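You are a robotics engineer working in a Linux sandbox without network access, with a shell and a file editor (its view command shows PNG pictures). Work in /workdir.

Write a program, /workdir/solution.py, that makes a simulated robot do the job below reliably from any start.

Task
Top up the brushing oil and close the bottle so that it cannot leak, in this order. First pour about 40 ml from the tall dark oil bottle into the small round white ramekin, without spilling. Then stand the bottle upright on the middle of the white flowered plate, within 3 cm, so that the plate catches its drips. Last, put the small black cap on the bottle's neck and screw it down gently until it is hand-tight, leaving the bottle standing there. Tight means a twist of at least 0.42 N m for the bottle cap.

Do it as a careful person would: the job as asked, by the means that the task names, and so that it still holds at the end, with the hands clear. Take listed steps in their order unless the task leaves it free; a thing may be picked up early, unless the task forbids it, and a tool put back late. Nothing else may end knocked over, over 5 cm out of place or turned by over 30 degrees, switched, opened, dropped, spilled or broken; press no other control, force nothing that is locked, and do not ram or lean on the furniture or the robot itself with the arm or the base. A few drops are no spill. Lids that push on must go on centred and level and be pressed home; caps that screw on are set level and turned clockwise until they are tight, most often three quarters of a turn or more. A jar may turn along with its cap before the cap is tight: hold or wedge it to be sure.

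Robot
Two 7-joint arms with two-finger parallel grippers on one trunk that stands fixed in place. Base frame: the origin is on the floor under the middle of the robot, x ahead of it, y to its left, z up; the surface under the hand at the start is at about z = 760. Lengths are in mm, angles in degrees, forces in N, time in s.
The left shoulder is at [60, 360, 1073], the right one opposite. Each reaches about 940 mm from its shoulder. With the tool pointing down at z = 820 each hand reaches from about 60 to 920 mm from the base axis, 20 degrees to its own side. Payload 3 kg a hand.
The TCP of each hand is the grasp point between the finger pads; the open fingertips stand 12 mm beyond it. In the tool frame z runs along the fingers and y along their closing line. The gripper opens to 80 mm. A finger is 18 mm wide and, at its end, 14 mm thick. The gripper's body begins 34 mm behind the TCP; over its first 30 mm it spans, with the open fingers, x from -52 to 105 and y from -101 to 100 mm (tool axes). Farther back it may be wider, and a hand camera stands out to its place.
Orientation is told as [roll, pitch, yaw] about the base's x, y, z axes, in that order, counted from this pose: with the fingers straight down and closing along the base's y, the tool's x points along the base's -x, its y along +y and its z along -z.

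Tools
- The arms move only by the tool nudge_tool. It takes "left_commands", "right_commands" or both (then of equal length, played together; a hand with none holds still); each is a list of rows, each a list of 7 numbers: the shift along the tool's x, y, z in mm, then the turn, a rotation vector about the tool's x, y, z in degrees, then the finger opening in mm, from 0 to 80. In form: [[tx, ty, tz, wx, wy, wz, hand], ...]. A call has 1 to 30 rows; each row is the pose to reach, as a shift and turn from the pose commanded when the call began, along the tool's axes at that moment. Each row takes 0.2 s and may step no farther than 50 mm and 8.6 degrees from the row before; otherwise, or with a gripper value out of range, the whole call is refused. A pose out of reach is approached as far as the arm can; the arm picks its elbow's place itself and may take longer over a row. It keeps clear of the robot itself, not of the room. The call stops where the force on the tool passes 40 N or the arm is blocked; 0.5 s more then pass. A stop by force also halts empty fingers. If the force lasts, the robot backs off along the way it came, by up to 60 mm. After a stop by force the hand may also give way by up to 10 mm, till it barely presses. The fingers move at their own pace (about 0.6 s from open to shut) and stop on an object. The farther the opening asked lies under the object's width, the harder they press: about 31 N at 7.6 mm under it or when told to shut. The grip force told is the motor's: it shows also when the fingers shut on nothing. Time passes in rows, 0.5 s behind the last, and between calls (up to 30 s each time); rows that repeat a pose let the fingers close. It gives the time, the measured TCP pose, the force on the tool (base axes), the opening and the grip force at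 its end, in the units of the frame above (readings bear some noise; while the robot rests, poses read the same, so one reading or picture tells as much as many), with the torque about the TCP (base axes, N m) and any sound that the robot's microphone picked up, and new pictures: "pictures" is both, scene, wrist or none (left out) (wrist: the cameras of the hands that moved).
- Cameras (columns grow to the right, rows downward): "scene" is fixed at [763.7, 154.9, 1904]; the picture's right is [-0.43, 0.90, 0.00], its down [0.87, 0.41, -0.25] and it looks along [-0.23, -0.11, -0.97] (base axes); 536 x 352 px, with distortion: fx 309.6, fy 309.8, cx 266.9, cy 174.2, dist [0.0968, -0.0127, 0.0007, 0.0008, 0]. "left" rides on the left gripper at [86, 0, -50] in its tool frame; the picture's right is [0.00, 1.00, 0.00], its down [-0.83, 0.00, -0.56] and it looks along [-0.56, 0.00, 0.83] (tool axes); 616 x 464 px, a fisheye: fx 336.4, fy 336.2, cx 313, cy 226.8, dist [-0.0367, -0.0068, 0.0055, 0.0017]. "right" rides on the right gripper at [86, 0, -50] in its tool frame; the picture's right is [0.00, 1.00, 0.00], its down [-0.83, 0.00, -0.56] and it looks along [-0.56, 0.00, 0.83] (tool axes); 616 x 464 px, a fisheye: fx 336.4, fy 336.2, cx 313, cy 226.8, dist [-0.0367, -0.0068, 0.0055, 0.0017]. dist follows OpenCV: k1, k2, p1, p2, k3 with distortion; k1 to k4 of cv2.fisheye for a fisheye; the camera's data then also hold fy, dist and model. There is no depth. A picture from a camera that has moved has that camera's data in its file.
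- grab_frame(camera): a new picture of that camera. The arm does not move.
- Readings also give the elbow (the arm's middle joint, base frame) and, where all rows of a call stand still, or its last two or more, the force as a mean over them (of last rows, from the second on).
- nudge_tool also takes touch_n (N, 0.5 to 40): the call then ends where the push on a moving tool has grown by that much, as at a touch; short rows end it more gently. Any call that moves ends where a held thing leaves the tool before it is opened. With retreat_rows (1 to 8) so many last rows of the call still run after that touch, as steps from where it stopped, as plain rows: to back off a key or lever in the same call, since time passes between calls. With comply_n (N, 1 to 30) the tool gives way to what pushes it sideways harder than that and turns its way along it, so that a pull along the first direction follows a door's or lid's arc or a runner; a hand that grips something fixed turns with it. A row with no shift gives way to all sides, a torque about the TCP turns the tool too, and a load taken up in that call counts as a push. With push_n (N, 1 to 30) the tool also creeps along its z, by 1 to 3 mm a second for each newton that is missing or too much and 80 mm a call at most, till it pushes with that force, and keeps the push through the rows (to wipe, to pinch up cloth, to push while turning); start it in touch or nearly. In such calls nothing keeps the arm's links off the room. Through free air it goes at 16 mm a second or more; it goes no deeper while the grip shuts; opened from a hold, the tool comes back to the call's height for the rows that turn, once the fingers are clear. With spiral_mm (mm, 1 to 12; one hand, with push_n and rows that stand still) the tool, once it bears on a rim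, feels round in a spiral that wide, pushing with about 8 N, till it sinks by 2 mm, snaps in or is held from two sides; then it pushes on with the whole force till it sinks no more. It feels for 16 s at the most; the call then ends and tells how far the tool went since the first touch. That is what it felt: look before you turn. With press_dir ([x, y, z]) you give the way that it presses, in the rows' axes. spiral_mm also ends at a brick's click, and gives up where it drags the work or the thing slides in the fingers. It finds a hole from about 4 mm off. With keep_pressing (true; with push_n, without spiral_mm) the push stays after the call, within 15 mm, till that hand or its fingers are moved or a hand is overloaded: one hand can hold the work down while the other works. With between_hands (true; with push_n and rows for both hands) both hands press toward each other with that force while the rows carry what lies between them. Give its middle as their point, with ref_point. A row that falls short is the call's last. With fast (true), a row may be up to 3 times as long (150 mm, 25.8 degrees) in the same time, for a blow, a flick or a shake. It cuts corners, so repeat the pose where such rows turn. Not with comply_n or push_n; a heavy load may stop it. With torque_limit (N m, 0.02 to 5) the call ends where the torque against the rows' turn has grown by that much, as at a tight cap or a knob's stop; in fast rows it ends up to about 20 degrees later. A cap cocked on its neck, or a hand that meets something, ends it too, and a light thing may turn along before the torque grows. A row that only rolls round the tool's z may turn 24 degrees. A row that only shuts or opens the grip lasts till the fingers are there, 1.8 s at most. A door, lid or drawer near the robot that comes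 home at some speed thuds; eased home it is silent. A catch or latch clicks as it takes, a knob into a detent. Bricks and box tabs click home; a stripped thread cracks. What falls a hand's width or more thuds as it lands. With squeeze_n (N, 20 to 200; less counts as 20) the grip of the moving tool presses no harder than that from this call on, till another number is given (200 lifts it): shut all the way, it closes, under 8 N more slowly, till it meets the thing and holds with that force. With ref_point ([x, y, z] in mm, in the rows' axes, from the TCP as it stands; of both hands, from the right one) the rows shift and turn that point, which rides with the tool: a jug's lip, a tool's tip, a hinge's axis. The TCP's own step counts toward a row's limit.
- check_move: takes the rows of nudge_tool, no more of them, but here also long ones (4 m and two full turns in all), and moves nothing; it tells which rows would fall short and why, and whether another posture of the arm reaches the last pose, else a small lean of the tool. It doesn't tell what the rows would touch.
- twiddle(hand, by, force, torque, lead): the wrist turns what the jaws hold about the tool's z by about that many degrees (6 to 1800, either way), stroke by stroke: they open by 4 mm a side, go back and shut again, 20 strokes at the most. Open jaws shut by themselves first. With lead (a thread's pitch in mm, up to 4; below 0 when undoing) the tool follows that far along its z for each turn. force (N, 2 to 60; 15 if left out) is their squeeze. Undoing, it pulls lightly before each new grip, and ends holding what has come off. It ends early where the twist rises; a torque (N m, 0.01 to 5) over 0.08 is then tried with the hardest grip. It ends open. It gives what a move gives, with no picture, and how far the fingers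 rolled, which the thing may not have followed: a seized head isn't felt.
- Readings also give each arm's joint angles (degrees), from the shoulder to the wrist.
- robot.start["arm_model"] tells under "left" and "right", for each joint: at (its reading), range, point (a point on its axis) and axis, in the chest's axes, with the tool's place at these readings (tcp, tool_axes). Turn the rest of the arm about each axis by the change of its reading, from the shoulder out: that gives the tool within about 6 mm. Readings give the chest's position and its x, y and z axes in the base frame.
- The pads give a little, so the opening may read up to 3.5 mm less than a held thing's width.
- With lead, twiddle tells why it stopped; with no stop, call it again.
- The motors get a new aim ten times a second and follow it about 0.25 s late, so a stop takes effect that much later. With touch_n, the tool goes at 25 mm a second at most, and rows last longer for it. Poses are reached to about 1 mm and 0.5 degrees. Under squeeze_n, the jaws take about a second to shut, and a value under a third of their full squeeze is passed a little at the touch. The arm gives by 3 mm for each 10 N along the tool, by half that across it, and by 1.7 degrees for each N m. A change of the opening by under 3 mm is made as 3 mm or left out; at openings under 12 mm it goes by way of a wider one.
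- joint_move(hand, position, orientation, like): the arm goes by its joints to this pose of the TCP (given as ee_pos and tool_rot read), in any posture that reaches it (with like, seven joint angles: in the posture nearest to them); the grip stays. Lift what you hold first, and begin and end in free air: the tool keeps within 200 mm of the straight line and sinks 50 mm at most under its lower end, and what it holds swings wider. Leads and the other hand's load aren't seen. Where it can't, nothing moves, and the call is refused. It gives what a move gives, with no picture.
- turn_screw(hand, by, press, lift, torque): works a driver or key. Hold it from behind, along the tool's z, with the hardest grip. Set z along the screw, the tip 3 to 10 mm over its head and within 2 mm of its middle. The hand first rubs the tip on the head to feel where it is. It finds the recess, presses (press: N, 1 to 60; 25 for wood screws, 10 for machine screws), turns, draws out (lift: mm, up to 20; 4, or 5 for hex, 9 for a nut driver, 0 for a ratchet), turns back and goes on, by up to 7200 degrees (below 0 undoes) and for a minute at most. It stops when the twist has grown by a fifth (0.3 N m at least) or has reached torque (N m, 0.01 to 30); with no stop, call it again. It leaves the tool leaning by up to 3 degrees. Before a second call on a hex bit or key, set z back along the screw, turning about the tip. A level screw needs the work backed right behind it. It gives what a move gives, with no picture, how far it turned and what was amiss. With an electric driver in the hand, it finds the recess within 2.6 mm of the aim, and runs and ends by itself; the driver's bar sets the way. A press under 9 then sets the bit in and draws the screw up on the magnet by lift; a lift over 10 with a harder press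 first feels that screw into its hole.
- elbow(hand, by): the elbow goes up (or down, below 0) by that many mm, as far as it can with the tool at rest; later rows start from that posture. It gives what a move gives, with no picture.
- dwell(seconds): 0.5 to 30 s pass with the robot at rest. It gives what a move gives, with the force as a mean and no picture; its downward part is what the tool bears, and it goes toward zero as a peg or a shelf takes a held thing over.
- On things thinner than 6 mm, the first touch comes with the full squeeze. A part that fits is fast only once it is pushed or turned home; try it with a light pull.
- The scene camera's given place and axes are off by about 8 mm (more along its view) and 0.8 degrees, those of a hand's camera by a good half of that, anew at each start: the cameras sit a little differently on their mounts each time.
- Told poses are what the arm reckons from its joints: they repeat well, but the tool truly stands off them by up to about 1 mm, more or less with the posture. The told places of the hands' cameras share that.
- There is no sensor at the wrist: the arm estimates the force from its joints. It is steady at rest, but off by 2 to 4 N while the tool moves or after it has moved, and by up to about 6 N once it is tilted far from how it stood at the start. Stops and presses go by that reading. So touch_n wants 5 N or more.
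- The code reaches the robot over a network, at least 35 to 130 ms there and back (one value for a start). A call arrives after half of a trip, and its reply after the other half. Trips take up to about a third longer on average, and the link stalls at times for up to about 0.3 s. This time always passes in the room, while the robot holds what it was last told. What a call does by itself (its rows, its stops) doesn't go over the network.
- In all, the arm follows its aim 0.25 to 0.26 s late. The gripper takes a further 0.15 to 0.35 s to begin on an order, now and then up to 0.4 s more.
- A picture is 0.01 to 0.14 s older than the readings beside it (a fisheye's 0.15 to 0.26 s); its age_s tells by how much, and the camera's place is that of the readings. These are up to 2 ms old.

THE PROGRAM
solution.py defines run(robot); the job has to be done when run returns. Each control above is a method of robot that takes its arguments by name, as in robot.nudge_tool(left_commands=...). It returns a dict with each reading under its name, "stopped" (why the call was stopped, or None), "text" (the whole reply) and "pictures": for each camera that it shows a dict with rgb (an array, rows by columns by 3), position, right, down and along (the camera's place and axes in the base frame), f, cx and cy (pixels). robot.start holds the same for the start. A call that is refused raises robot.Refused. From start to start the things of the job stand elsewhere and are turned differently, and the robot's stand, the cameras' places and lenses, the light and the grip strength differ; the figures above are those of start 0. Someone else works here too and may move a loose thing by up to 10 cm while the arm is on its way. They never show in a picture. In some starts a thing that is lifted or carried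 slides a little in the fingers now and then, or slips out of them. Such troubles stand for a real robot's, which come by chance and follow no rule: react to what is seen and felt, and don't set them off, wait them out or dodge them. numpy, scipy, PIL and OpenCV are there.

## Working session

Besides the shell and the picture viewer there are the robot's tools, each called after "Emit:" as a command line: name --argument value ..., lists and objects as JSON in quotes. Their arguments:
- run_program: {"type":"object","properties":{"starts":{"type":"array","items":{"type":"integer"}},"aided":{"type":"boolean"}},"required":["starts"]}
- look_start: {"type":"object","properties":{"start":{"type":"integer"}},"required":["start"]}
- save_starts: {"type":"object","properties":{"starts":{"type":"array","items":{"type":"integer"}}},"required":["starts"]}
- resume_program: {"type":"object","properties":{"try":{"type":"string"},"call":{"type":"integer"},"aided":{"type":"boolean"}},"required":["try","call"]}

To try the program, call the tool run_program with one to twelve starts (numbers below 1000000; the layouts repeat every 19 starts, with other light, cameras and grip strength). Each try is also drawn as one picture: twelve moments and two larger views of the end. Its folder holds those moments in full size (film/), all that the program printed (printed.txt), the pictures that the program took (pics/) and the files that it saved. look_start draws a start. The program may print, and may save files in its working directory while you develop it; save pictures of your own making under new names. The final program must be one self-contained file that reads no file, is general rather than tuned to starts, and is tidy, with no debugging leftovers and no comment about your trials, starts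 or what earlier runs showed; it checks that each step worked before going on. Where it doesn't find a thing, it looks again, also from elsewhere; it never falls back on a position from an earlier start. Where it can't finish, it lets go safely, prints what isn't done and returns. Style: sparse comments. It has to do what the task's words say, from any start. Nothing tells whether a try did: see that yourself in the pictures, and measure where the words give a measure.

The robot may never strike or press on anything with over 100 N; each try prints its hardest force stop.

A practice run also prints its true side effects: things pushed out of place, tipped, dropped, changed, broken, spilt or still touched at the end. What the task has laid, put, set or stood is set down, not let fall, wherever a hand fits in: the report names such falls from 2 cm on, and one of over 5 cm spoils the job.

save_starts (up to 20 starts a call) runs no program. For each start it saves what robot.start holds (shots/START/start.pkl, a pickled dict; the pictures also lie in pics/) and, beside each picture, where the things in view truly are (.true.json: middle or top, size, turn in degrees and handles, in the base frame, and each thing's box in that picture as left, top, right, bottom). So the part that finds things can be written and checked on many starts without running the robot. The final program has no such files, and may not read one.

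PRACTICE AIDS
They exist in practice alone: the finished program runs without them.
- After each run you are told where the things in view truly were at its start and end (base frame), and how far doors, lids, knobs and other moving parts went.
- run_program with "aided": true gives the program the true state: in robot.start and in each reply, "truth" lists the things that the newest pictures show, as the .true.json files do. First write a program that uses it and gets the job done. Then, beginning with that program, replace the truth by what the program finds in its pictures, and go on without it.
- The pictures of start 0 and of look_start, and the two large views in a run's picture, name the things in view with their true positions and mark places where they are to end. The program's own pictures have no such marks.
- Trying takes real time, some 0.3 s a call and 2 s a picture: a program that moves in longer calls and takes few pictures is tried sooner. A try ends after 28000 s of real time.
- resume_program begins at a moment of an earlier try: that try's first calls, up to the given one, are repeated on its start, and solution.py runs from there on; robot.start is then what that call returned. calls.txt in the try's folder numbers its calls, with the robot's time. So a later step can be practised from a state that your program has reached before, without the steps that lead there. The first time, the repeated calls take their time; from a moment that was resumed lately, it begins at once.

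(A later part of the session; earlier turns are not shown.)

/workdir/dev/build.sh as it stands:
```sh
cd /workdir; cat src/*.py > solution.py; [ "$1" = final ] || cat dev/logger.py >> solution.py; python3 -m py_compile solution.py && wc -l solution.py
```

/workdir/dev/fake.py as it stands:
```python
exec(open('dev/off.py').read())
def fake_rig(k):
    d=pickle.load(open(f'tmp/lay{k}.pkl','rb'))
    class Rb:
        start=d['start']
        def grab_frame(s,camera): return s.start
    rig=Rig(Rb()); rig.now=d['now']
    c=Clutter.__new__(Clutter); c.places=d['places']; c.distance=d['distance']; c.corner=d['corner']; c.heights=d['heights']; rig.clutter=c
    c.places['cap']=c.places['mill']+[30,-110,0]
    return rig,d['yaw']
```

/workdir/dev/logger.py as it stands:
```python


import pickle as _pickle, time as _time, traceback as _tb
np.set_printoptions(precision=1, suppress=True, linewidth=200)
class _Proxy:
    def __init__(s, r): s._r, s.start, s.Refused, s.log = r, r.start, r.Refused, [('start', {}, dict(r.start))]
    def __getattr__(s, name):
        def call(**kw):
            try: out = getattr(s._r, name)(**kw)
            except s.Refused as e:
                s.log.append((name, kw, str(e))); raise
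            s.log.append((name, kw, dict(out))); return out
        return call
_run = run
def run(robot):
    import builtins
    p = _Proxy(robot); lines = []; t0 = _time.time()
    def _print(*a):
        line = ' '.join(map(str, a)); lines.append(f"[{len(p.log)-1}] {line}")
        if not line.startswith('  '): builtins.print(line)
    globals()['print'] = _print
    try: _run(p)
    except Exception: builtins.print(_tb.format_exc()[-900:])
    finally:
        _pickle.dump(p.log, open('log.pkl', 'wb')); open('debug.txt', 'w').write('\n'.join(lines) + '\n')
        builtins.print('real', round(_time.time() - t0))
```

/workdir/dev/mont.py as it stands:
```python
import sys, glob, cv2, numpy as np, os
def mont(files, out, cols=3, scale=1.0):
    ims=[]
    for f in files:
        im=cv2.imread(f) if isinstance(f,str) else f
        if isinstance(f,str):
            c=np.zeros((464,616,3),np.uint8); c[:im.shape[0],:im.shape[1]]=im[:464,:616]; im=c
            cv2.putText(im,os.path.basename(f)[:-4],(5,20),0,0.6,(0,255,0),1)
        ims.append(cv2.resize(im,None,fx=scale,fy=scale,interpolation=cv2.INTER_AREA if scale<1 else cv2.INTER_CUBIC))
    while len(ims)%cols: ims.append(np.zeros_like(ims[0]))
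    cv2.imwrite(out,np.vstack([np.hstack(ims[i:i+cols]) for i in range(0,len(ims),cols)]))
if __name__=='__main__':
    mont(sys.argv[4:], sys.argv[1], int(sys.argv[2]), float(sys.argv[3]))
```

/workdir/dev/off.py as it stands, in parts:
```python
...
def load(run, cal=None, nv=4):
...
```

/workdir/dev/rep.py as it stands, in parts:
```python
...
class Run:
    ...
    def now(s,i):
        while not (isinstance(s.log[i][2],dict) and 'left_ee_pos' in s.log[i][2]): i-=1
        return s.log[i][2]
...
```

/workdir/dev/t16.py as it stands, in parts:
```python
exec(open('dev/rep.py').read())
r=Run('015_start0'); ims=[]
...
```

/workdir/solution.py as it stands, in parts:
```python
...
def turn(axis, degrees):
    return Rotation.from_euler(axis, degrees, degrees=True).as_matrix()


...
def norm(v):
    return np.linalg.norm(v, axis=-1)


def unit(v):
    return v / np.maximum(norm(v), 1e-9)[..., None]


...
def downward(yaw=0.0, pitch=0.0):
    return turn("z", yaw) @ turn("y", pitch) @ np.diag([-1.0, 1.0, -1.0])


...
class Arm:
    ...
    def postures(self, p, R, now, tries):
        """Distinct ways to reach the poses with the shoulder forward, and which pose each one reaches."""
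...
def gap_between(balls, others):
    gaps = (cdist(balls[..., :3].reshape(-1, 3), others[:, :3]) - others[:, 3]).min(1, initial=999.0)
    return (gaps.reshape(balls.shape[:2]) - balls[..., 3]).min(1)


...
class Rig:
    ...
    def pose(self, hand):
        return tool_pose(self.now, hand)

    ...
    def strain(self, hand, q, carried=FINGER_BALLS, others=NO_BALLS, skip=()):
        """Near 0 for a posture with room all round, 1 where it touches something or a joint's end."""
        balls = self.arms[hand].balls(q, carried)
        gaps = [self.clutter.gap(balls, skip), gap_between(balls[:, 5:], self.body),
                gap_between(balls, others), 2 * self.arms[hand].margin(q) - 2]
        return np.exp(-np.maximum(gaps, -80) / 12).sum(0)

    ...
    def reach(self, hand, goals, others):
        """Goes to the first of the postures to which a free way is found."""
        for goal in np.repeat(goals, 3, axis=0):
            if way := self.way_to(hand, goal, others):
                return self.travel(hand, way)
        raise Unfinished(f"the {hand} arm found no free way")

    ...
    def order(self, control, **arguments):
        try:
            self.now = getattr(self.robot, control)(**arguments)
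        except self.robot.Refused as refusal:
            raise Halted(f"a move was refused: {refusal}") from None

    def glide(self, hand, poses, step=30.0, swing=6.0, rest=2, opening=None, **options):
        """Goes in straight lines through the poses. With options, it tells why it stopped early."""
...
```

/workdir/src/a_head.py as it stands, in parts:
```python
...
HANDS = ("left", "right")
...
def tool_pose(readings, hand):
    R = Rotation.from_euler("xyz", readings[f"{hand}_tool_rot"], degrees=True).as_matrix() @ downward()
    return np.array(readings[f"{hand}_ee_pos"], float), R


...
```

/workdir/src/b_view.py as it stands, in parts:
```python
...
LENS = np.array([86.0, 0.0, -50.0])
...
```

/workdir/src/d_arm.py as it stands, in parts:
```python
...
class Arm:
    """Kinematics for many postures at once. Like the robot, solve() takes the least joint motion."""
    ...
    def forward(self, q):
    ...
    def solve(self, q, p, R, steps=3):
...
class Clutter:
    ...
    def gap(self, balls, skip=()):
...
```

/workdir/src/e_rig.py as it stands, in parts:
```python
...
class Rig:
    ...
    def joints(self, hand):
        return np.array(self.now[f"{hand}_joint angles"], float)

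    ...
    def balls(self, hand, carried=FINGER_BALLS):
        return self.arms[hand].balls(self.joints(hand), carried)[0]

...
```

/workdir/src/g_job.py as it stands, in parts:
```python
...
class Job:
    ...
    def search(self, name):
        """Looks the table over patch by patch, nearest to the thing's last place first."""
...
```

```bash
cd /workdir && export OMP_NUM_THREADS=1 OPENBLAS_NUM_THREADS=1 && cat > dev/t20.py <<'E'
exec(open('dev/rep.py').read())
r=Run('017_start4')
for i in (188,190,207,209,274): print(i, r.log[i][2]['text'][:420].replace('\n',' | '),'\n')
for i in (184,186,188,190,207,209):
    r.rig.now=r.now(i)
    L=r.rig.balls('left'); Rr=r.rig.balls('right')
    d=cdist(L[:,:3],Rr[:,:3])-L[:,3:]-Rr[:,3]
    a,b=np.unravel_index(d.argmin(),d.shape)
    print(i,round(d.min()),a,b,L[a],Rr[b],'elbow',r.rig.now['left_elbow'], 'clutter',r.rig.clutter.gap(L[None],['cap','bottle']))
q=r.now(184)['left_joint angles']; arm=r.rig.arms['left']
for i in (186,188,190):
    q,e=arm.solve(q,*tool_pose(r.now(i),'left'),10); print(q,e)
E
python3 dev/t20.py | grep -v note; cat dev/lib0.py | head -60
```

```text
188 clock: 222.4 | left_ee_pos: [801.1, 80.1, 812.4] | left_tool_rot: [-0.2, 26.1, -140.1] | left_contact_force: [0.2, -0.8, 0.1] | left_mean force: [0.56, -0.89, 0.05] | left_torque: [0.18, 0.15, 0.08] | left_gripper_width: 60.0 | left_grasp_force: 0.3 | left_joint angles: [7.1, 64.0, 28.5, 65.2, -61.5, 56.3, -85.0] | left_elbow: [368.9, 282.0, 1146.0] | right_ee_pos: [515.7, -31.4, 952.9] | right_tool_rot: [-142.3, 90.0, -7.7] | right_contact 

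190 clock: 224.5 | left_ee_pos: [800.5, 80.3, 789.0] | left_tool_rot: [-0.2, 26.0, -140.1] | left_contact_force: [0.2, -1.7, 0.0] | left_torque: [0.21, 0.26, 0.15] | left_gripper_width: 60.0 | left_grasp_force: 0.1 | left_joint angles: [-5.0, 77.6, 55.5, 62.8, -89.2, 68.5, -81.4] | left_elbow: [383.1, 320.0, 1095.0] | left hand out of reach, approached as far as the arm can: row 3 (row 3: the arm would meet the other arm; short by 12.0 mm 

207 clock: 270.1 | left_ee_pos: [801.1, 79.2, 812.0] | left_tool_rot: [0.3, 26.4, -139.9] | left_contact_force: [2.1, -1.4, -0.9] | left_mean force: [1.13, -1.05, 0.1] | left_torque: [0.29, 0.2, 0.13] | left_gripper_width: 59.7 | left_grasp_force: 0.1 | left_joint angles: [5.9, 64.5, 30.5, 65.4, -64.1, 56.7, -83.9] | left_elbow: [370.0, 286.1, 1145.1] | right_ee_pos: [515.9, -31.4, 952.9] | right_tool_rot: [-140.0, 90.0, -5.4] | right_contact_f 

209 clock: 270.9 | left_ee_pos: [801.2, 79.3, 810.5] | left_tool_rot: [0.3, 26.4, -139.9] | left_contact_force: [2.5, -0.8, 1.3] | left_torque: [0.16, 0.3, 0.08] | left_gripper_width: 59.7 | left_grasp_force: 0.1 | left_joint angles: [5.9, 64.7, 30.5, 65.3, -64.1, 56.6, -83.9] | left_elbow: [369.9, 286.1, 1144.0] | left hand out of reach, approached as far as the arm can: row 1 (row 1: the arm would meet the other arm; short by 10.0 mm an 

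274 clock: 354.5 | left_ee_pos: [801.3, 78.1, 860.3] | left_tool_rot: [-0.4, 34.1, -140.0] | left_contact_force: [1.4, -1.4, 1.0] | left_torque: [0.2, 0.25, 0.1] | left_gripper_width: 59.7 | left_grasp_force: 0.0 | left_joint angles: [17.6, 55.2, 12.4, 70.2, -54.4, 52.7, -82.9] | left_elbow: [346.0, 251.0, 1187.0] | left hand out of reach, approached as far as the arm can: row 1 (row 1: the arm would meet the other arm; short by 7.0 mm an 

184 125 2 6 [ 302.82  212.77 1242.01   62.  ] [ 265.23  -25.45 1180.15   62.  ] elbow [324.1, 257.0, 1235.0] clutter [60.94]
186 97 10 15 [ 672.65   86.9  1052.09   52.  ] [520.02  66.26 952.07  35.  ] elbow [343.9, 250.1, 1191.9] clutter [20.15]
188 83 10 15 [ 680.51   91.9  1001.79   52.  ] [520.1   66.49 952.23  35.  ] elbow [368.9, 282.0, 1146.0] clutter [-15.71]
190 82 10 15 [684.2   94.87 980.58  52.  ] [520.1   66.49 952.36  35.  ] elbow [383.1, 320.0, 1095.0] clutter [-24.21]
207 83 10 15 [ 680.46   93.   1001.17   52.  ] [520.1   66.49 952.23  35.  ] elbow [370.0, 286.1, 1145.1] clutter [-16.08]
209 82 10 15 [680.57  93.2  999.47  52.  ] [520.1   66.49 952.23  35.  ] elbow [369.9, 286.1, 1144.0] clutter [-17.56]
[[ 18.73  54.18   8.57  69.32 -39.72  51.46 -92.98]] [0.]
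[[ 19.5   59.96   7.32  66.96 -41.04  48.34 -90.9 ]] [0.]
[[ 19.73  62.58   6.87  65.61 -41.41  47.14 -90.21]] [0.]
import numpy as np, cv2, pickle, time
from scipy.spatial.transform import Rotation as Rot
np.set_printoptions(precision=2, suppress=True, linewidth=200)
R0 = np.diag([-1.0, 1.0, -1.0])
def rot(axis, deg): return Rot.from_euler(axis, deg, degrees=True).as_matrix()
def rpy_to_R(rpy): return Rot.from_euler('xyz', rpy, degrees=True).as_matrix() @ R0
def R_to_rpy(R): return Rot.from_matrix(R @ R0.T).as_euler('xyz', degrees=True)
def down(yaw=0, pitch=0): return rot('z', yaw) @ rot('y', pitch) @ R0
def side(heading, tilt=0): return rot('z', heading) @ rot('y', tilt) @ np.array([[0,0,1.],[0,-1,0],[1,0,0]])
class Bot:
    def __init__(s, robot):
        s.r = robot; s.last = robot.start
        s.grip = {h: (80.0 if robot.start[h+'_grasp_force'] < 5 else 0.0) for h in ('left','right')}
        s.log = []
    def rec(s, out, tag=''):
        if 'left_ee_pos' in out: s.last = out
        s.log.append((tag, {k: (v if k != 'pictures' else {c: {a: b for a, b in p.items()} for c, p in v.items()}) for k, v in out.items()}))
        return out
    def save(s): pickle.dump(s.log, open('log.pkl', 'wb'))
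    def pose(s, h): return np.array(s.last[h+'_ee_pos']), rpy_to_R(s.last[h+'_tool_rot'])
    def path(s, h, poses, grip=None, v=45, w=8, tag='', hold=0, **kw):
        if grip is not None: s.grip[h] = grip
        pts = []; p0, Ra = s.pose(h)
        for p, R in poses:
            p = np.array(p, float); rv = Rot.from_matrix(Ra.T @ R).as_rotvec()
            n = max(1, int(np.ceil(max(np.linalg.norm(p-p0)/v, np.degrees(np.linalg.norm(rv))/w))))
            for i in range(1, n+1): pts.append((p0+(p-p0)*i/n, Ra @ Rot.from_rotvec(rv*i/n).as_matrix()))
            p0, Ra = p, R
        pts += [pts[-1]]*hold
        pics = kw.pop('pictures', None)
        while pts:
            chunk, pts = pts[:30], pts[30:]
            p0, Ra = s.pose(h)
            rows = [[*map(float, Ra.T @ (p-p0)), *map(float, Rot.from_matrix(Ra.T @ R).as_rotvec(degrees=True)), s.grip[h]] for p, R in chunk]
            k = dict(kw)
            if pics and not pts: k['pictures'] = pics
            out = s.rec(s.r.nudge_tool(**{h+'_commands': rows}, **k), tag)
            if out['stopped']:
                print('STOP', tag, out['stopped']); break
        return out
    def move(s, h, p, R=None, **kw): return s.path(h, [(p, s.pose(h)[1] if R is None else R)], **kw)
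    def show(s, h, tag=''):
        o = s.last
        print(tag, o['clock'], o[h+'_ee_pos'], o[h+'_tool_rot'], 'F', o[h+'_contact_force'], 'T', o[h+'_torque'], 'w', o[h+'_gripper_width'], o[h+'_grasp_force'], 'q', o[h+'_joint angles'])
def look_pose(target, R, dist):
    along = R @ np.array([-0.5625, 0, 0.8268])
    return np.array(target, float) - along*dist - R @ np.array([86, 0, -50.])
```

```bash
cd /workdir && export OMP_NUM_THREADS=1 OPENBLAS_NUM_THREADS=1 && cat > dev/t20.py <<'E'
exec(open('dev/rep.py').read())
r=Run('017_start4')
for i in (190,209,241,274):
    t=r.log[i][2]['text']; k=t.find('out of reach'); print(i,t[k:k+400].split('\n')[0])
def chain(h):
    arm=r.rig.arms[h]; p,R,pts,ax=[x[0] for x in arm.forward(r.rig.joints(h))]
    fl=p-R[:,2]*103.4
    return {'sh':pts[1],'el':pts[3],'wr':pts[4],'j7':pts[6],'fl':fl,'tcp':p,'cam':p+R@LENS}
def sd(a,b,c,d):
    t=np.linspace(0,1,200)[:,None]; return cdist(a+t*(b-a),c+t*(d-c)).min()
segs=[('el','wr'),('wr','j7'),('j7','tcp'),('wr','tcp'),('cam','cam'),('fl','fl'),('wr','wr')]
rows=[]
for i in (186,188,190,196,207,209,241,274):
    r.rig.now=r.now(i); L,Rr=chain('left'),chain('right')
    rows.append([[sd(L[a],L[b],Rr[c],Rr[d]) for c,d in segs] for a,b in segs])
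    Lb=r.rig.balls('left'); Rb=r.rig.balls('right')
    d=cdist(Lb[:,:3],Rb[:,:3])-Lb[:,3:]-Rb[:,3]; print(i,d.min(),np.unravel_index(d.argmin(),d.shape),L['wr'],L['j7'])
rows=np.array(rows)
print(Rr)
for a in range(len(segs)):
    for b in range(len(segs)):
        if rows[:,a,b].min()<260: print(segs[a],segs[b],rows[:,a,b].round())
E
python3 dev/t20.py | grep -v note
```

```text
190 out of reach, approached as far as the arm can: row 3 (row 3: the arm would meet the other arm; short by 12.0 mm and 0.0 degrees)
209 out of reach, approached as far as the arm can: row 1 (row 1: the arm would meet the other arm; short by 10.0 mm and 0.0 degrees)
241 out of reach, approached as far as the arm can: row 1 (row 1: the arm would meet the other arm; short by 12.0 mm and 0.0 degrees)
274 out of reach, approached as far as the arm can: row 1 (row 1: the arm would meet the other arm; short by 7.0 mm and 0.0 degrees)
186 96.65635840912242 (np.int64(10), np.int64(15)) [ 672.65   86.9  1052.09] [768.23  52.58 957.86]
188 82.80101794378055 (np.int64(10), np.int64(15)) [ 680.51   91.9  1001.79] [767.22  50.6  901.96]
190 81.91367763376144 (np.int64(10), np.int64(15)) [684.2   94.87 980.58] [766.62  50.86 878.29]
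196 82.59189353477305 (np.int64(10), np.int64(15)) [683.75  94.09 987.15] [766.56  50.18 885.13]
207 82.74269690538392 (np.int64(10), np.int64(15)) [ 680.46   93.   1001.17] [767.    50.86 901.53]
209 82.39871402994979 (np.int64(10), np.int64(15)) [680.57  93.2  999.47] [766.99  50.91 899.8 ]
241 81.71625366663966 (np.int64(10), np.int64(15)) [ 683.99   93.15 1004.52] [767.54  49.66 902.94]
274 77.66400289566536 (np.int64(10), np.int64(15)) [ 663.87   74.59 1038.37] [758.7   40.94 943.15]
{'sh': array([  59.93, -360.11, 1072.9 ]), 'el': array([ 195.22, -163.29, 1295.6 ]), 'wr': array([ 338.56,   84.3 , 1026.58]), 'j7': array([448.02,  41.25, 953.29]), 'fl': array([445.62,  43.66, 953.26]), 'tcp': array([517.65, -30.52, 953.37]), 'cam': array([ 483.09,    5.75, 1039.32])}
('el', 'wr') ('el', 'wr') [203. 206. 222. 223. 208. 208. 214. 192.]
('el', 'wr') ('wr', 'j7') [203. 200. 201. 203. 201. 200. 203. 192.]
('el', 'wr') ('j7', 'tcp') [213. 200. 201. 203. 201. 200. 203. 194.]
('el', 'wr') ('wr', 'tcp') [203. 205. 207. 207. 206. 205. 209. 192.]
('el', 'wr') ('cam', 'cam') [171. 179. 196. 195. 181. 181. 188. 155.]
('el', 'wr') ('fl', 'fl') [214. 200. 201. 203. 201. 200. 203. 197.]
('el', 'wr') ('wr', 'wr') [203. 206. 222. 223. 208. 208. 214. 192.]
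('wr', 'j7') ('wr', 'j7') [253. 246. 247. 247. 246. 246. 245. 234.]
('wr', 'j7') ('j7', 'tcp') [221. 212. 213. 213. 212. 212. 213. 199.]
('wr', 'j7') ('wr', 'tcp') [221. 212. 213. 213. 212. 212. 213. 199.]
('wr', 'j7') ('cam', 'cam') [210. 222. 231. 228. 222. 223. 222. 193.]
('wr', 'j7') ('fl', 'fl') [255. 248. 249. 249. 248. 248. 247. 236.]
('j7', 'tcp') ('j7', 'tcp') [267. 270. 274. 272. 269. 270. 267. 252.]
('j7', 'tcp') ('wr', 'tcp') [267. 270. 274. 272. 269. 270. 267. 252.]
('wr', 'tcp') ('wr', 'j7') [253. 246. 247. 247. 246. 246. 245. 234.]
('wr', 'tcp') ('j7', 'tcp') [221. 212. 213. 213. 212. 212. 213. 199.]
('wr', 'tcp') ('wr', 'tcp') [221. 212. 213. 213. 212. 212. 213. 199.]
('wr', 'tcp') ('cam', 'cam') [210. 222. 231. 228. 222. 223. 222. 193.]
('wr', 'tcp') ('fl', 'fl') [255. 248. 249. 249. 248. 248. 247. 236.]
('fl', 'fl') ('j7', 'tcp') [265. 268. 272. 270. 268. 268. 265. 250.]
('fl', 'fl') ('wr', 'tcp') [265. 268. 272. 270. 268. 268. 265. 250.]
('wr', 'wr') ('wr', 'j7') [253. 246. 247. 247. 246. 246. 245. 234.]
('wr', 'wr') ('j7', 'tcp') [221. 212. 213. 213. 212. 212. 213. 199.]
('wr', 'wr') ('wr', 'tcp') [221. 212. 213. 213. 212. 212. 213. 199.]
('wr', 'wr') ('cam', 'cam') [210. 222. 231. 228. 222. 223. 222. 193.]
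('wr', 'wr') ('fl', 'fl') [255. 248. 249. 249. 248. 248. 247. 236.]
```

```bash
cd /workdir && mkdir -p bak && cp -r src bak/src_0540 && cat > dev/e30.py <<'E'

def run(robot):
    import pickle, time
    rig=Rig(robot); rng=np.random.default_rng(1); out=[]; t0=time.time()
    class C:
        def gap(s,b,skip=()): return (b[...,2]-b[...,3]-1075)[:,2:].min(1)
    rig.clutter=C()
    def sample(hand,others,lo,hi):
        arm=rig.arms[hand]
        for _ in range(200):
            n=60; s=1 if hand=='left' else -1
            p=rng.uniform([200,-250,1130],[850,250,1500],(n,3))
            R=np.array([downward(rng.uniform(-180,180),rng.uniform(0,95))@turn('z',rng.uniform(-180,180)) for _ in range(n)])
            q,_=arm.postures(p,R,rig.joints(hand),3)
            if not len(q): continue
            g=gap_between(arm.balls(q),others); ok=(rig.strain(hand,q,others=others)<0.15)&(g>lo)&(g<hi)
            if ok.any():
                q=q[ok]; return q[np.argmin(norm(q-rig.joints(hand))+rng.uniform(0,120,len(q)))]
    for rnd in range(14):
        st,mv=('right','left') if rnd%2==0 else ('left','right')
        try:
            big=lambda h: rig.balls(h)+[0,0,0,70]
            rig.reach(mv,[rig.arms[mv].at+[25*(1 if mv=='left' else -1),0,0,0,0,0,0]],big(st))
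            rig.reach(st,[sample(st,rig.balls(mv),130,999)],big(mv))
        except Unfinished as e: print('setup',str(e)[:150]); continue
        for k in range(14):
            try:
                rig.reach(mv,[sample(mv,rig.balls(st),105,150)],big(st))
            except Unfinished as e: out.append(('refused',str(e),rig.joints('left'),rig.joints('right'))); continue
            A,B=rig.balls(mv),rig.balls(st)
            d=cdist(A[4:,:3],B[:,:3])-A[4:,3:]-B[:,3]; a,b=np.unravel_index(d.argmin(),d.shape)
            way=unit(B[b,:3]-A[4+a,:3])
            room=C().gap(A[None])[0]
            if way[2]*(d.min()+5)<-room: continue
            p,R=rig.pose(mv); rig.aims[mv]=p,R
            rows=[np.r_[way@R*(d.min()+5)*(i+1)/30,0,0,0,80].tolist() for i in range(30)]
            rig.order('nudge_tool',**{mv+'_commands':rows})
            t=rig.now['text']; i=t.find('out of reach')
            out.append((mv,(t[i:i+900].split('\n')[0] if i>0 else '')+' '+str(rig.now['stopped']),rig.joints('left'),rig.joints('right')))
            rig.aims[mv]=rig.pose(mv)
            with suppress(Unfinished): rig.glide(mv,[(p,R)],step=45,rest=0)
        if time.time()-t0>700: break
    pickle.dump((out,dict(robot.start)),open('probe.pkl','wb')); print(len(out),time.time()-t0)
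E
cat src/[a-f]*.py dev/e30.py > solution.py
```

```text
(no output)
```

Emit:
run_program --starts '[0]' --aided true

```text
start 0: the program ran to its end; ended at 1241 s after 540 calls; force stops 0; side effects: none; picture: runs/018_start0/film.png
truly, at the start (base frame, mm): olive oil bottle middle [745.0, 185.0, 913.0], turned -22.0 degrees; oil dish middle [384.0, -246.0, 783.0], turned 65.0 degrees; plate top [385.0, 54.0, 765.0], turned -171.0 degrees
truly, at the end (base frame, mm): olive oil bottle middle [745.0, 185.0, 913.0], turned -22.0 degrees; oil dish middle [384.0, -246.0, 783.0], turned 65.0 degrees; plate top [385.0, 54.0, 765.0], turned -171.0 degrees
truly, parts that move: oven power switch turns from 0 (shut) to 90 (open) degrees: 0 at the start, 0 to 0 on the way, 0 at the end; oven door turns from 0 (shut) to 88 (open) degrees: 0 at the start, 0 to 0 on the way, 0 at the end
84 823.32683634758
```

```bash
cd /workdir && export OMP_NUM_THREADS=1 OPENBLAS_NUM_THREADS=1 && sh dev/build.sh && cat > dev/t21.py <<'E'
exec(open('dev/off.py').read())
import re
out,start=pickle.load(open('runs/018_start0/probe.pkl','rb'))
arms={h:Arm(start,h) for h in HANDS}
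def chain(h,q):
    p,R,pts,ax=[x[0] for x in arms[h].forward(q)]
    return np.array([pts[1],pts[2],pts[3],pts[4],p-R[:,2]*210,pts[6],p])
def sd(a,b,c,d):
    t=np.linspace(0,1,60)[:,None]; D=cdist(a+t*(b-a),c+t*(d-c)); i,j=np.unravel_index(D.argmin(),D.shape); return D.min(),t[i,0],t[j,0]
print(np.diff(chain('left',out[0][2]),axis=0).__pow__(2).sum(1)**.5)
for mv,t,ql,qr in out:
    A,B=arms['left'].balls(ql)[0],arms['right'].balls(qr)[0]
    d=cdist(A[:,:3],B[:,:3])-A[:,3:]-B[:,3]; a,b=np.unravel_index(d.argmin(),d.shape)
    L,R=chain('left',ql),chain('right',qr)
    m=min((*sd(L[i],L[i+1],R[j],R[j+1]),i,j) for i in range(6) for j in range(6))
    w=re.search(r': (the [a-z ]*|[a-z ]*);',t)
    print(mv[0], round(d.min()),a,b,'| %d  %.2f %.2f'%(m[0],m[3]+m[1],m[4]+m[2]), w.group(1)[-22:] if w else t[:120])
E
python3 dev/t21.py
```

```text
1470 solution.py
[316.03  82.49 392.8   87.99 110.   100.  ]
l 1 15 9 | 156  6.00 5.25 uld meet the other arm
l 9 11 3 | 167  4.00 2.02 uld meet the other arm
l 6 19 9 | 204  5.76 4.75 uld meet the other arm
l -3 19 19 | 172  6.00 6.00  None
l -4 25 8 | 168  6.00 2.75  None
l 0 19 19 | 191  5.58 6.00  None
l -6 22 19 | 184  4.46 6.00  None
l -5 15 22 | 189  5.95 6.00  None
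l -5 22 3 | 199  6.00 2.27  None
l -5 15 19 | 180  5.42 5.27  None
l -5 11 7 | 182  4.00 2.59  None
l 2 11 3 | 164  4.00 2.17 uld meet the other arm
l -4 23 19 | 136  6.00 5.02  None
l -4 11 19 | 152  4.00 5.51  None
r 54 6 11 | 164  2.63 4.00 uld meet the other arm
r 49 6 19 | 162  2.71 5.37 uld meet the other arm
r 13 15 9 | 148  6.00 4.71  None
r -4 15 19 | 175  5.98 5.93  None
r 55 6 11 | 161  2.59 4.00 uld meet the other arm
r -5 15 15 | 173  6.00 6.00  None
r -5 15 11 | 163  5.31 4.00  None
r 2 15 22 | 159  3.73 4.00 uld meet the other arm
r -6 9 22 | 159  2.88 4.81  None
r 107 9 22 | 249  2.69 5.05 the right arm found no free way
r -5 15 19 | 184  5.83 5.63  None
r -5 15 22 | 158  6.00 6.00  None
r -4 15 19 | 200  5.49 5.27  None
r -2 15 19 | 179  5.85 5.81  None
l -5 13 22 | 107  5.44 6.00  None
l -5 20 22 | 132  6.00 6.00  None
l -5 19 8 | 199  6.00 2.86  None
l 1 19 19 | 164  6.00 6.00  None
l -5 25 19 | 103  6.00 5.78  None
l 3 25 9 | 155  6.00 2.98 uld meet the other arm
l -6 19 19 | 156  5.14 6.00  None
l -4 20 22 | 133  6.00 5.92  None
l -6 19 22 | 165  6.00 5.47  None
l -5 20 22 | 143  6.00 6.00  None
l -5 25 22 | 152  6.00 5.39  None
l 42 19 8 | 220  5.53 2.68 the arm is stretched
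l -5 11 22 | 156  4.00 6.00  None
l -3 23 19 | 135  6.00 5.34  None
r 0 2 11 | 171  2.19 4.00 uld meet the other arm
r 3 5 25 | 117  2.44 6.00 uld meet the other arm
r 12 2 19 | 195  2.24 4.63 uld meet the other arm
r -5 10 22 | 160  2.80 5.02  None
r 13 15 22 | 162  2.92 4.00 uld meet the other arm
r -6 23 22 | 176  6.00 5.42  None
r 5 2 19 | 192  2.25 4.76 uld meet the other arm
r 14 5 19 | 143  2.34 6.00 uld meet the other arm
r 18 10 11 | 123  2.90 4.00 uld meet the other arm
r -1 5 15 | 162  2.53 6.00 uld meet the other arm
r -1 15 13 | 135  5.49 4.19 uld meet the other arm
r 47 10 25 | 134  3.00 6.00 uld meet the other arm
r -4 15 23 | 120  5.85 6.00  None
r 0 15 20 | 140  5.61 4.88  None
l -3 12 8 | 171  4.00 2.76  None
l -4 20 8 | 174  5.00 2.71  None
l -4 15 19 | 184  4.00 2.83  None
l -6 15 19 | 190  6.00 6.00  None
l -4 23 19 | 126  6.00 5.76  None
l 9 9 8 | 179  4.00 2.80  None
l -5 11 9 | 192  3.00 2.71  None
r 319 11 9 | 474  3.98 4.00 it found no way there
l -5 15 19 | 160  6.00 5.75  None
l -2 12 19 | 145  4.00 5.14  None
l 105 15 9 | 238  4.39 4.00 the arm is stretched
r 361 20 9 | 510  6.00 4.71 it found no way there
l -5 23 7 | 142  6.00 2.61  None
l -5 25 19 | 83  6.00 5.51  None
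r -3 22 19 | 177  5.64 6.00  None
r -5 22 19 | 133  6.00 6.00  None
r -6 22 19 | 113  5.58 6.00  None
r 6 12 15 | 132  4.00 5.05 uld meet the other arm
r -5 22 23 | 141  4.88 6.00  None
r -4 11 22 | 136  4.08 6.00  None
r 157 22 22 | 337  4.32 6.00 it found no way there
r 9 22 20 | 173  4.36 4.53 uld meet the other arm
r -3 15 9 | 203  6.00 3.00  None
r -6 15 22 | 127  6.00 6.00  None
r 12 15 8 | 223  5.78 2.85  None
r 5 22 9 | 143  6.00 4.81  None
r -6 22 25 | 136  5.42 6.00  None
r -5 22 22 | 174  6.00 6.00  None
```

```bash
cd /workdir && export OMP_NUM_THREADS=1 OPENBLAS_NUM_THREADS=1 && cat > dev/t22.py <<'E'
exec(open('dev/off.py').read())
import re
out,start=pickle.load(open('runs/018_start0/probe.pkl','rb'))
arms={h:Arm(start,h) for h in HANDS}
for h in HANDS: print(h,arms[h].at,'\n',np.c_[arms[h].axes,arms[h].points,arms[h].low,arms[h].high])
def balls(h,q,flip):
    B=arms[h].balls(q)[0]
    if flip:
        ax=arms[h].forward(q)[3][0,5]
        for i,a in zip(range(4,11),(0,0,20,75,85,72,0)): B[i,:3]-=2*a*ax
    return B
res={True:[],False:[]}
for mv,t,ql,qr in out:
    A,B=balls('left',ql,1),balls('right',qr,0)
    d=cdist(A[:,:3],B[:,:3])-A[:,3:]-B[:,3]; a,b=np.unravel_index(d.argmin(),d.shape)
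    if 'other arm' in t or t.strip()=='None': res['other arm' in t].append((round(d.min()),int(a),int(b)))
print(sorted(res[True])); print(sorted(res[False]))
E
python3 dev/t22.py
```

```text
left [  4.55 -22.73   5.79 109.36   2.22  93.17   9.96] 
 [[   0.      0.     -1.     60.17  359.89 1072.9  -164.    164.  ]
 [   0.08    1.      0.     60.17  359.89 1072.9   -99.     99.  ]
 [   0.39   -0.03   -0.92  -61.53  369.61 1364.4  -164.    164.  ]
 [   0.17    0.98    0.04   13.27  355.3  1396.1     6.    174.  ]
 [  -0.98    0.17   -0.06  385.66  286.12 1500.2  -164.    164.  ]
 [   0.17    0.98    0.    385.66  286.12 1500.2   -33.    179.  ]
 [  -0.      0.      1.    472.45  270.81 1393.4  -209.    119.  ]]
right [21.78  4.54  5.   79.31 -0.39 96.19 26.74] 
 [[   0.      0.      1.     60.03 -360.11 1072.9  -164.    164.  ]
 [  -0.37    0.93    0.     60.03 -360.11 1072.9   -99.     99.  ]
 [   0.07    0.03    1.     83.23 -350.82 1387.9  -164.    164.  ]
 [  -0.45    0.89    0.01  156.64 -313.83 1381.4     6.    174.  ]
 [   0.89    0.45    0.11  490.07 -146.7  1504.7  -164.    164.  ]
 [  -0.45    0.89    0.    490.07 -146.7  1504.7   -33.    179.  ]
 [  -0.     -0.     -1.    568.58 -107.11 1397.6  -209.    119.  ]]
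[(-13, 7, 11), (-13, 7, 11), (-13, 9, 11), (-11, 7, 19), (-6, 9, 25), (-5, 6, 19), (-2, 9, 11), (-1, 5, 15), (-1, 15, 13), (0, 2, 11), (0, 9, 11), (1, 15, 9), (2, 9, 19), (2, 11, 3), (3, 5, 25), (3, 25, 9), (5, 2, 19), (6, 12, 15), (6, 19, 9), (9, 11, 3), (12, 2, 19)]
[(-19, 9, 22), (-15, 7, 22), (-10, 9, 22), (-7, 8, 9), (-6, 15, 19), (-6, 15, 22), (-6, 19, 19), (-6, 19, 22), (-6, 22, 19), (-6, 22, 19), (-6, 22, 25), (-6, 23, 22), (-5, 11, 7), (-5, 11, 9), (-5, 11, 22), (-5, 13, 22), (-5, 15, 11), (-5, 15, 15), (-5, 15, 19), (-5, 15, 19), (-5, 15, 19), (-5, 15, 22), (-5, 15, 22), (-5, 19, 8), (-5, 20, 22), (-5, 20, 22), (-5, 22, 3), (-5, 22, 19), (-5, 22, 22), (-5, 23, 7), (-5, 25, 19), (-5, 25, 19), (-5, 25, 22), (-4, 11, 19), (-4, 15, 19), (-4, 15, 19), (-4, 15, 19), (-4, 15, 23), (-4, 20, 8), (-4, 20, 22), (-4, 23, 19), (-4, 23, 19), (-4, 25, 8), (-3, 12, 8), (-3, 15, 9), (-3, 19, 19), (-3, 22, 19), (-3, 23, 19), (-2, 12, 19), (-2, 15, 19), (0, 15, 20), (0, 19, 19), (1, 19, 19), (5, 22, 9), (12, 15, 8), (13, 15, 9), (39, 11, 8)]
```

View /workdir/runs/018_start0/film.png

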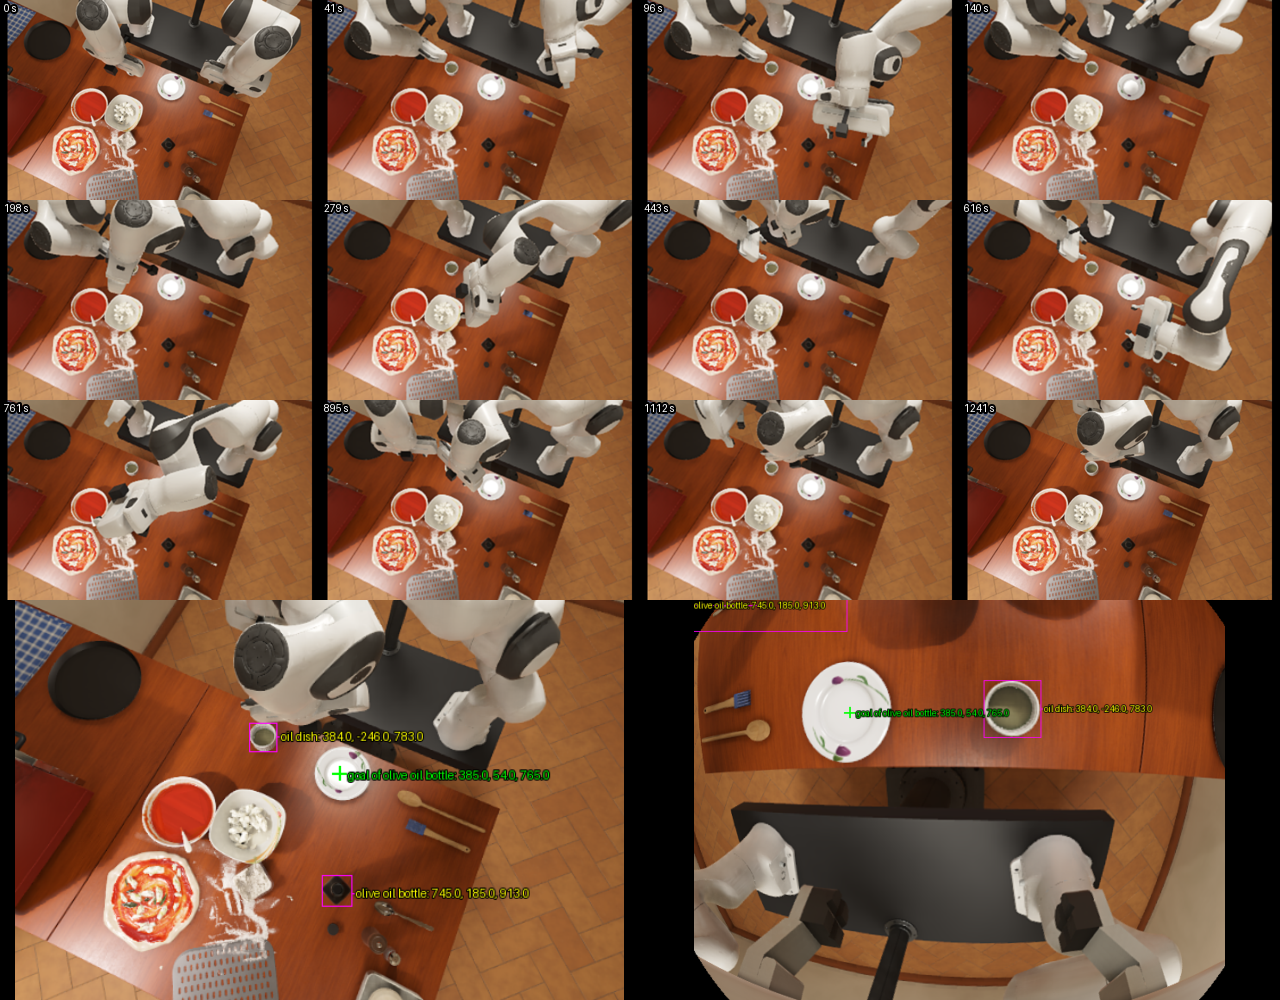

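```bash
cd /workdir && grep -l "torque_limit" dev/*.py; sed -n 1,60p $(grep -l "torque_limit" dev/e*.py | tail -1); ls runs | head -40; grep -h -i "T \[" runs/00[5-9]*/printed.txt | cut -c1-170 | tail -40
```

```text
dev/e6.py
def run(robot):
    b = Bot(robot)
    def rep(tag):
        g=robot.grab_frame(camera='left'); t=tr(g,'bottle cap'); robot.grab_frame(camera='right')
        print(tag,o['clock'],o['left_ee_pos'],o['left_tool_rot'],o['left_contact_force'],o['left_torque'][2],o['right_torque'][2],o['left_gripper_width'],t and (t['centre'],t['yaw'],t['tilt']),brief(o))
    p,R=b.pose('left')
    R=down(80)
    o=b.move('left',[386,53,1083],R,v=10); rep('above')
    o=b.move('left',[386,53,1060],R,v=1,touch_n=6); rep('touch')
    o=b.rec(robot.nudge_tool(left_commands=[[0,0,0,0,0,0,0]]*5,push_n=8)); rep('push')
    for k in range(4):
        o=b.rec(robot.nudge_tool(left_commands=[[0,0,0,0,0,8*i,0] for i in range(1,10)],push_n=8,torque_limit=0.6)); rep('turn')
        if o['stopped']: break
    o=b.rec(robot.twiddle(hand='left',by=720,force=25,torque=0.55,lead=3)); rep('twiddle')
    b.save()
002_start0
003_start0
004_start0
004_start15
004_start19
004_start4
005_start0
006_start0
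007_start0
008_start0
009_start0
010_start20
010_start21
010_start22
010_start27
010_start34
010_start35
011_start0
012_start0
012_start10
012_start4
012_start5
012_start6
012_start7
012_start9
013_start11
013_start12
013_start13
013_start14
013_start17
013_start18
014_start0
015_start0
016_start0
017_start13
017_start4
018_start0
obs 31.3 [394.5, -185.7, 983.8] [-0.2, -25.7, -99.8] F [0.0, 0.6, 0.7] T [-0.08, 0.07, 0.1] w 80.0 0.1 q [48.9, 14.8, 8.1, 118.4, 30.6, 31.6, -67.6]
obs 48.7 [395.3, -227.1, 922.4] [0.0, -10.6, -120.1] F [0.2, 0.9, -0.9] T [-0.24, 0.05, -0.04] w 80.0 0.1 q [54.2, 29.2, 4.9, 101.7, 9.8, 44.5, -68.4]
 23.4 [385.9, 51.2, 911.6] [33.3, 89.7, -46.7] F [-2.0, 3.1, -7.9] T [0.01, 0.37, -0.58] w 58.1 30.9 q [11.6, 23.3, 19.4, 139.4, 106.5, 76.8, 15.2]
 25.6 [386.2, 51.1, 900.5] [18.2, 89.7, -61.8] F [0.3, 3.4, -5.2] T [0.07, 0.41, -0.36] w 58.1 31.1 q [11.7, 25.2, 19.1, 138.6, 106.2, 76.8, 14.1]
 30.2 [386.2, 51.9, 970.6] [-135.6, 89.9, 144.5] F [0.1, 3.2, -4.0] T [0.35, 0.27, -0.42] w 58.1 30.7 q [10.6, 13.3, 21.1, 142.4, 107.7, 77.2, 22.4]
 33.8 [850.2, 229.9, 856.1] [-0.1, 0.0, -29.9] F [0.2, 0.4, -1.1] T [-0.17, -0.07, 0.03] w 80.0 0.0 q [9.0, 68.1, 0.8, 41.6, -0.7, 70.5, -20.4]
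 35.5 [849.9, 230.4, 774.8] [0.2, -0.1, -29.9] F [-1.0, 0.9, -0.8] T [-0.16, -0.05, 0.23] w 55.0 0.1 q [9.1, 78.3, 0.7, 34.9, -1.0, 66.6, -20.3]
 37.1 [849.5, 229.8, 774.3] [0.0, -0.1, -29.9] F [0.6, 1.0, -0.1] T [-0.24, 0.22, 0.13] w 32.8 30.7 q [9.0, 78.5, 0.9, 34.6, -0.8, 66.9, -20.4]
 38.9 [850.6, 230.3, 854.9] [-0.1, 0.5, -30.4] F [-1.6, -0.4, 0.0] T [-0.18, -0.11, 0.02] w 32.8 30.4 q [8.9, 69.5, 1.0, 38.9, -1.0, 72.1, -20.8]
 43.0 [385.2, 52.3, 1098.9] [0.0, -0.2, 10.1] F [-0.3, 1.0, 0.5] T [-0.12, 0.22, 0.21] w 32.6 30.4 q [33.2, -18.8, 9.5, 134.4, 3.2, 64.1, 50.9]
```

```bash
cd /workdir && grep -l "twiddle" runs/*/printed.txt; for f in $(grep -l "twiddle" runs/*/printed.txt); do cut -c1-420 $f; done; cat > dev/t23.py <<'E'
exec(open('dev/fake.py').read())
for k in range(19):
    d=pickle.load(open(f'tmp/lay{k}.pkl','rb')); print(k,{n:p[:2].round().astype(int).tolist() for n,p in d['places'].items()},round(d['yaw']),list(d) if k==0 else '')
E
python3 dev/t23.py; cat dev/prep.py
```

```text
runs/008_start0/printed.txt
above 45.5 [386.5, 53.0, 1083.5] [0.0, 0.2, 79.8] [0.3, 1.0, -0.3] -0.08 -0.3 32.4 ([386.0, 54.0, 1078.0], 26.0, 0) ["left joints allow a turn about the tool's z of: [340.0, 0.0]"]
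STOP  stopped in row 13 (left hand): the force on the tool changed by as much as was asked; the commanded pose now lies on the row's line, as far along as the tool got
touch 48.8 [386.2, 52.4, 1074.9] [-0.2, 0.1, 80.2] [-0.6, -0.1, -2.2] 0.04 -0.37 32.4 ([386.0, 53.0, 1070.0], 27.0, 0) ["left joints allow a turn about the tool's z of: [340.0, 0.0]", "stopped in row 13 (left hand): the force on the tool changed by as much as was asked; the commanded pose now lies on the row's line, as far along as the tool got"]
push 50.4 [386.4, 52.1, 1074.9] [-0.4, 0.1, 80.2] [-2.2, -1.1, 9.4] 0.13 -0.48 32.4 ([386.0, 53.0, 1070.0], 27.0, 0) ["left joints allow a turn about the tool's z of: [340.0, 0.0]"]
turn 52.9 [386.2, 51.8, 1074.1] [-0.6, -0.3, 8.3] [-2.6, 0.7, 6.5] 0.13 -0.45 32.4 ([386.0, 53.0, 1069.0], -45.0, 0) ["left joints allow a turn about the tool's z of: [270.0, -70.0]"]
turn 55.3 [386.0, 52.6, 1073.4] [-0.4, -0.4, -63.6] [-2.2, -0.9, 7.6] 0.05 -0.3 32.4 ([386.0, 53.0, 1068.0], -117.0, 0) ["left joints allow a turn about the tool's z of: [230.0, -150.0]"]
turn 57.8 [386.4, 52.2, 1072.7] [-0.2, -0.3, -135.6] [-1.1, 2.3, 8.4] 0.1 -0.47 32.4 ([386.0, 53.0, 1067.0], 171.0, 0) ["left joints allow a turn about the tool's z of: [120.0, -220.0]"]
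turn 60.2 [386.7, 52.4, 1071.9] [-0.2, -0.1, 152.1] [0.0, -2.4, 7.7] 0.03 -0.57 32.4 ([386.0, 53.0, 1067.0], 99.0, 1) ["left joints allow a turn about the tool's z of: [50.0, -290.0]"]
twiddle 84.7 [386.6, 52.2, 1071.7] [-0.1, -0.1, -47.0] [0.4, 0.8, 0.7] 0.11 -0.29 50.5 ([386.0, 53.0, 1066.0], 32.0, 0) ['fingers rolled: 58.0', 'strokes: 3', 'stopped: the twist at the wrist rose to the torque asked for']
0 {'bottle': [747, 184], 'plate': [387, 53], 'ramekin': [385, -246], 'cap': [852, 229], 'mill': [822, 340]} -22 ['start', 'now', 'places', 'yaw', 'heights', 'distance', 'corner']
1 {'bottle': [812, -41], 'plate': [443, -88], 'ramekin': [441, -475], 'cap': [799, 31], 'mill': [769, 141]} 139 
2 {'bottle': [832, -59], 'plate': [605, 9], 'ramekin': [380, -204], 'cap': [798, 79], 'mill': [768, 190]} -128 
3 {'bottle': [762, -32], 'plate': [306, -151], 'ramekin': [230, -376], 'cap': [751, 30], 'mill': [722, 140]} 8 
4 {'bottle': [736, -17], 'plate': [517, -37], 'ramekin': [312, -171], 'cap': [800, 81], 'mill': [770, 191]} -110 
5 {'bottle': [749, -32], 'plate': [413, 12], 'ramekin': [347, -262], 'cap': [750, 80], 'mill': [720, 191]} 23 
6 {'bottle': [830, 51], 'plate': [629, 91], 'ramekin': [337, -212], 'cap': [800, 130], 'mill': [771, 241]} 111 
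7 {'bottle': [718, -12], 'plate': [534, 4], 'ramekin': [358, -274], 'mill': [818, 242]} 69 
8 {'bottle': [875, -69], 'plate': [374, -61], 'ramekin': [335, -335], 'cap': [852, 80], 'mill': [821, 189]} -44 
9 {'bottle': [774, -65], 'plate': [598, -29], 'ramekin': [371, -119], 'cap': [798, 30], 'mill': [769, 140]} 21 
10 {'bottle': [840, -43], 'plate': [485, 25], 'ramekin': [385, -412], 'cap': [800, 79], 'mill': [771, 190]} -166 
11 {'bottle': [798, -65], 'plate': [495, -71], 'ramekin': [403, -441], 'cap': [800, 31], 'mill': [770, 141]} 45 
12 {'bottle': [852, -32], 'plate': [547, 19], 'ramekin': [333, -206], 'cap': [850, 80], 'mill': [820, 191]} 112 
13 {'bottle': [757, -46], 'plate': [410, -137], 'ramekin': [324, -341], 'cap': [849, 32], 'mill': [819, 141]} 48 
14 {'bottle': [791, -17], 'plate': [330, -30], 'ramekin': [331, -315], 'cap': [800, 79], 'mill': [770, 189]} -135 
15 {'bottle': [699, 67], 'plate': [500, 0], 'ramekin': [430, -299], 'cap': [800, 80], 'mill': [771, 190]} -53 
16 {'bottle': [835, -81], 'plate': [526, 11], 'ramekin': [315, 31], 'cap': [800, 80], 'mill': [771, 190]} 14 
17 {'bottle': [828, -61], 'plate': [441, -87], 'ramekin': [280, -297], 'cap': [800, 29], 'mill': [770, 139]} 3 
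18 {'bottle': [800, -24], 'plate': [556, 10], 'ramekin': [292, -73], 'cap': [800, 81], 'mill': [770, 191]} -148 
exec(open('dev/off.py').read())
runs={int(r.split('start')[1])%19:os.path.basename(r) for r in sorted(glob.glob('runs/01[023]_start*'))}
ims=[]
for k in sorted(runs):
    cal,views,truth=load(runs[k])
    use=[v for v in views if v.name!='scene'][:8]
    b=find_bottle(use); fits=dict(bottle=b,plate=find_plate(use),ramekin=find_ramekin(use),cap=find_cap(use),mill=find_mill(use,b.p))
    out=[]
    for n,tn in dict(bottle='olive oil bottle',plate='plate',ramekin='oil dish',cap='bottle cap',mill='pepper mill').items():
        T=truth.get(tn); f=fits[n]
        out.append(f"{n} "+('NONE' if f is None else f"{norm(f.p[:2]-np.array(T.get('centre',T.get('top')))[:2]):.1f}/{f.support:.2f}" if T else f"{f.p[:2].round()}/{f.support:.2f}"))
    print(k,*out,f"yaw {wrap(b.x[2]-truth['olive oil bottle']['yaw'],90):.1f}",sep=' | ')
    places={n:f.p for n,f in fits.items() if f}
    c=Clutter(use,places)
    start=pickle.load(open(f'runs/{runs[k]}/log.pkl','rb'))
    pickle.dump(dict(start=start[0][1],now={a:b for a,b in start[-1][1].items() if a!='pictures'},places=places,yaw=truth['olive oil bottle']['yaw'],heights=c.heights,distance=c.distance.astype(np.float32),corner=c.corner),open(f'tmp/lay{k}.pkl','wb'))
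    im=cv2.resize(cv2.applyColorMap(np.clip(c.heights*2.3,0,255).astype(np.uint8),cv2.COLORMAP_JET),None,fx=2.4,fy=2.4,interpolation=cv2.INTER_NEAREST)
    for n,p in places.items(): cv2.circle(im,(int((p[1]+755)*.24),int((p[0]-95)*.24)),int(c.POSTS[n][0][0]*.24),(255,255,255),1)
    cv2.putText(im,str(k),(10,20),0,0.6,(255,255,255),1); ims.append(im)
mont(ims,'tmp/m.png',5)
```

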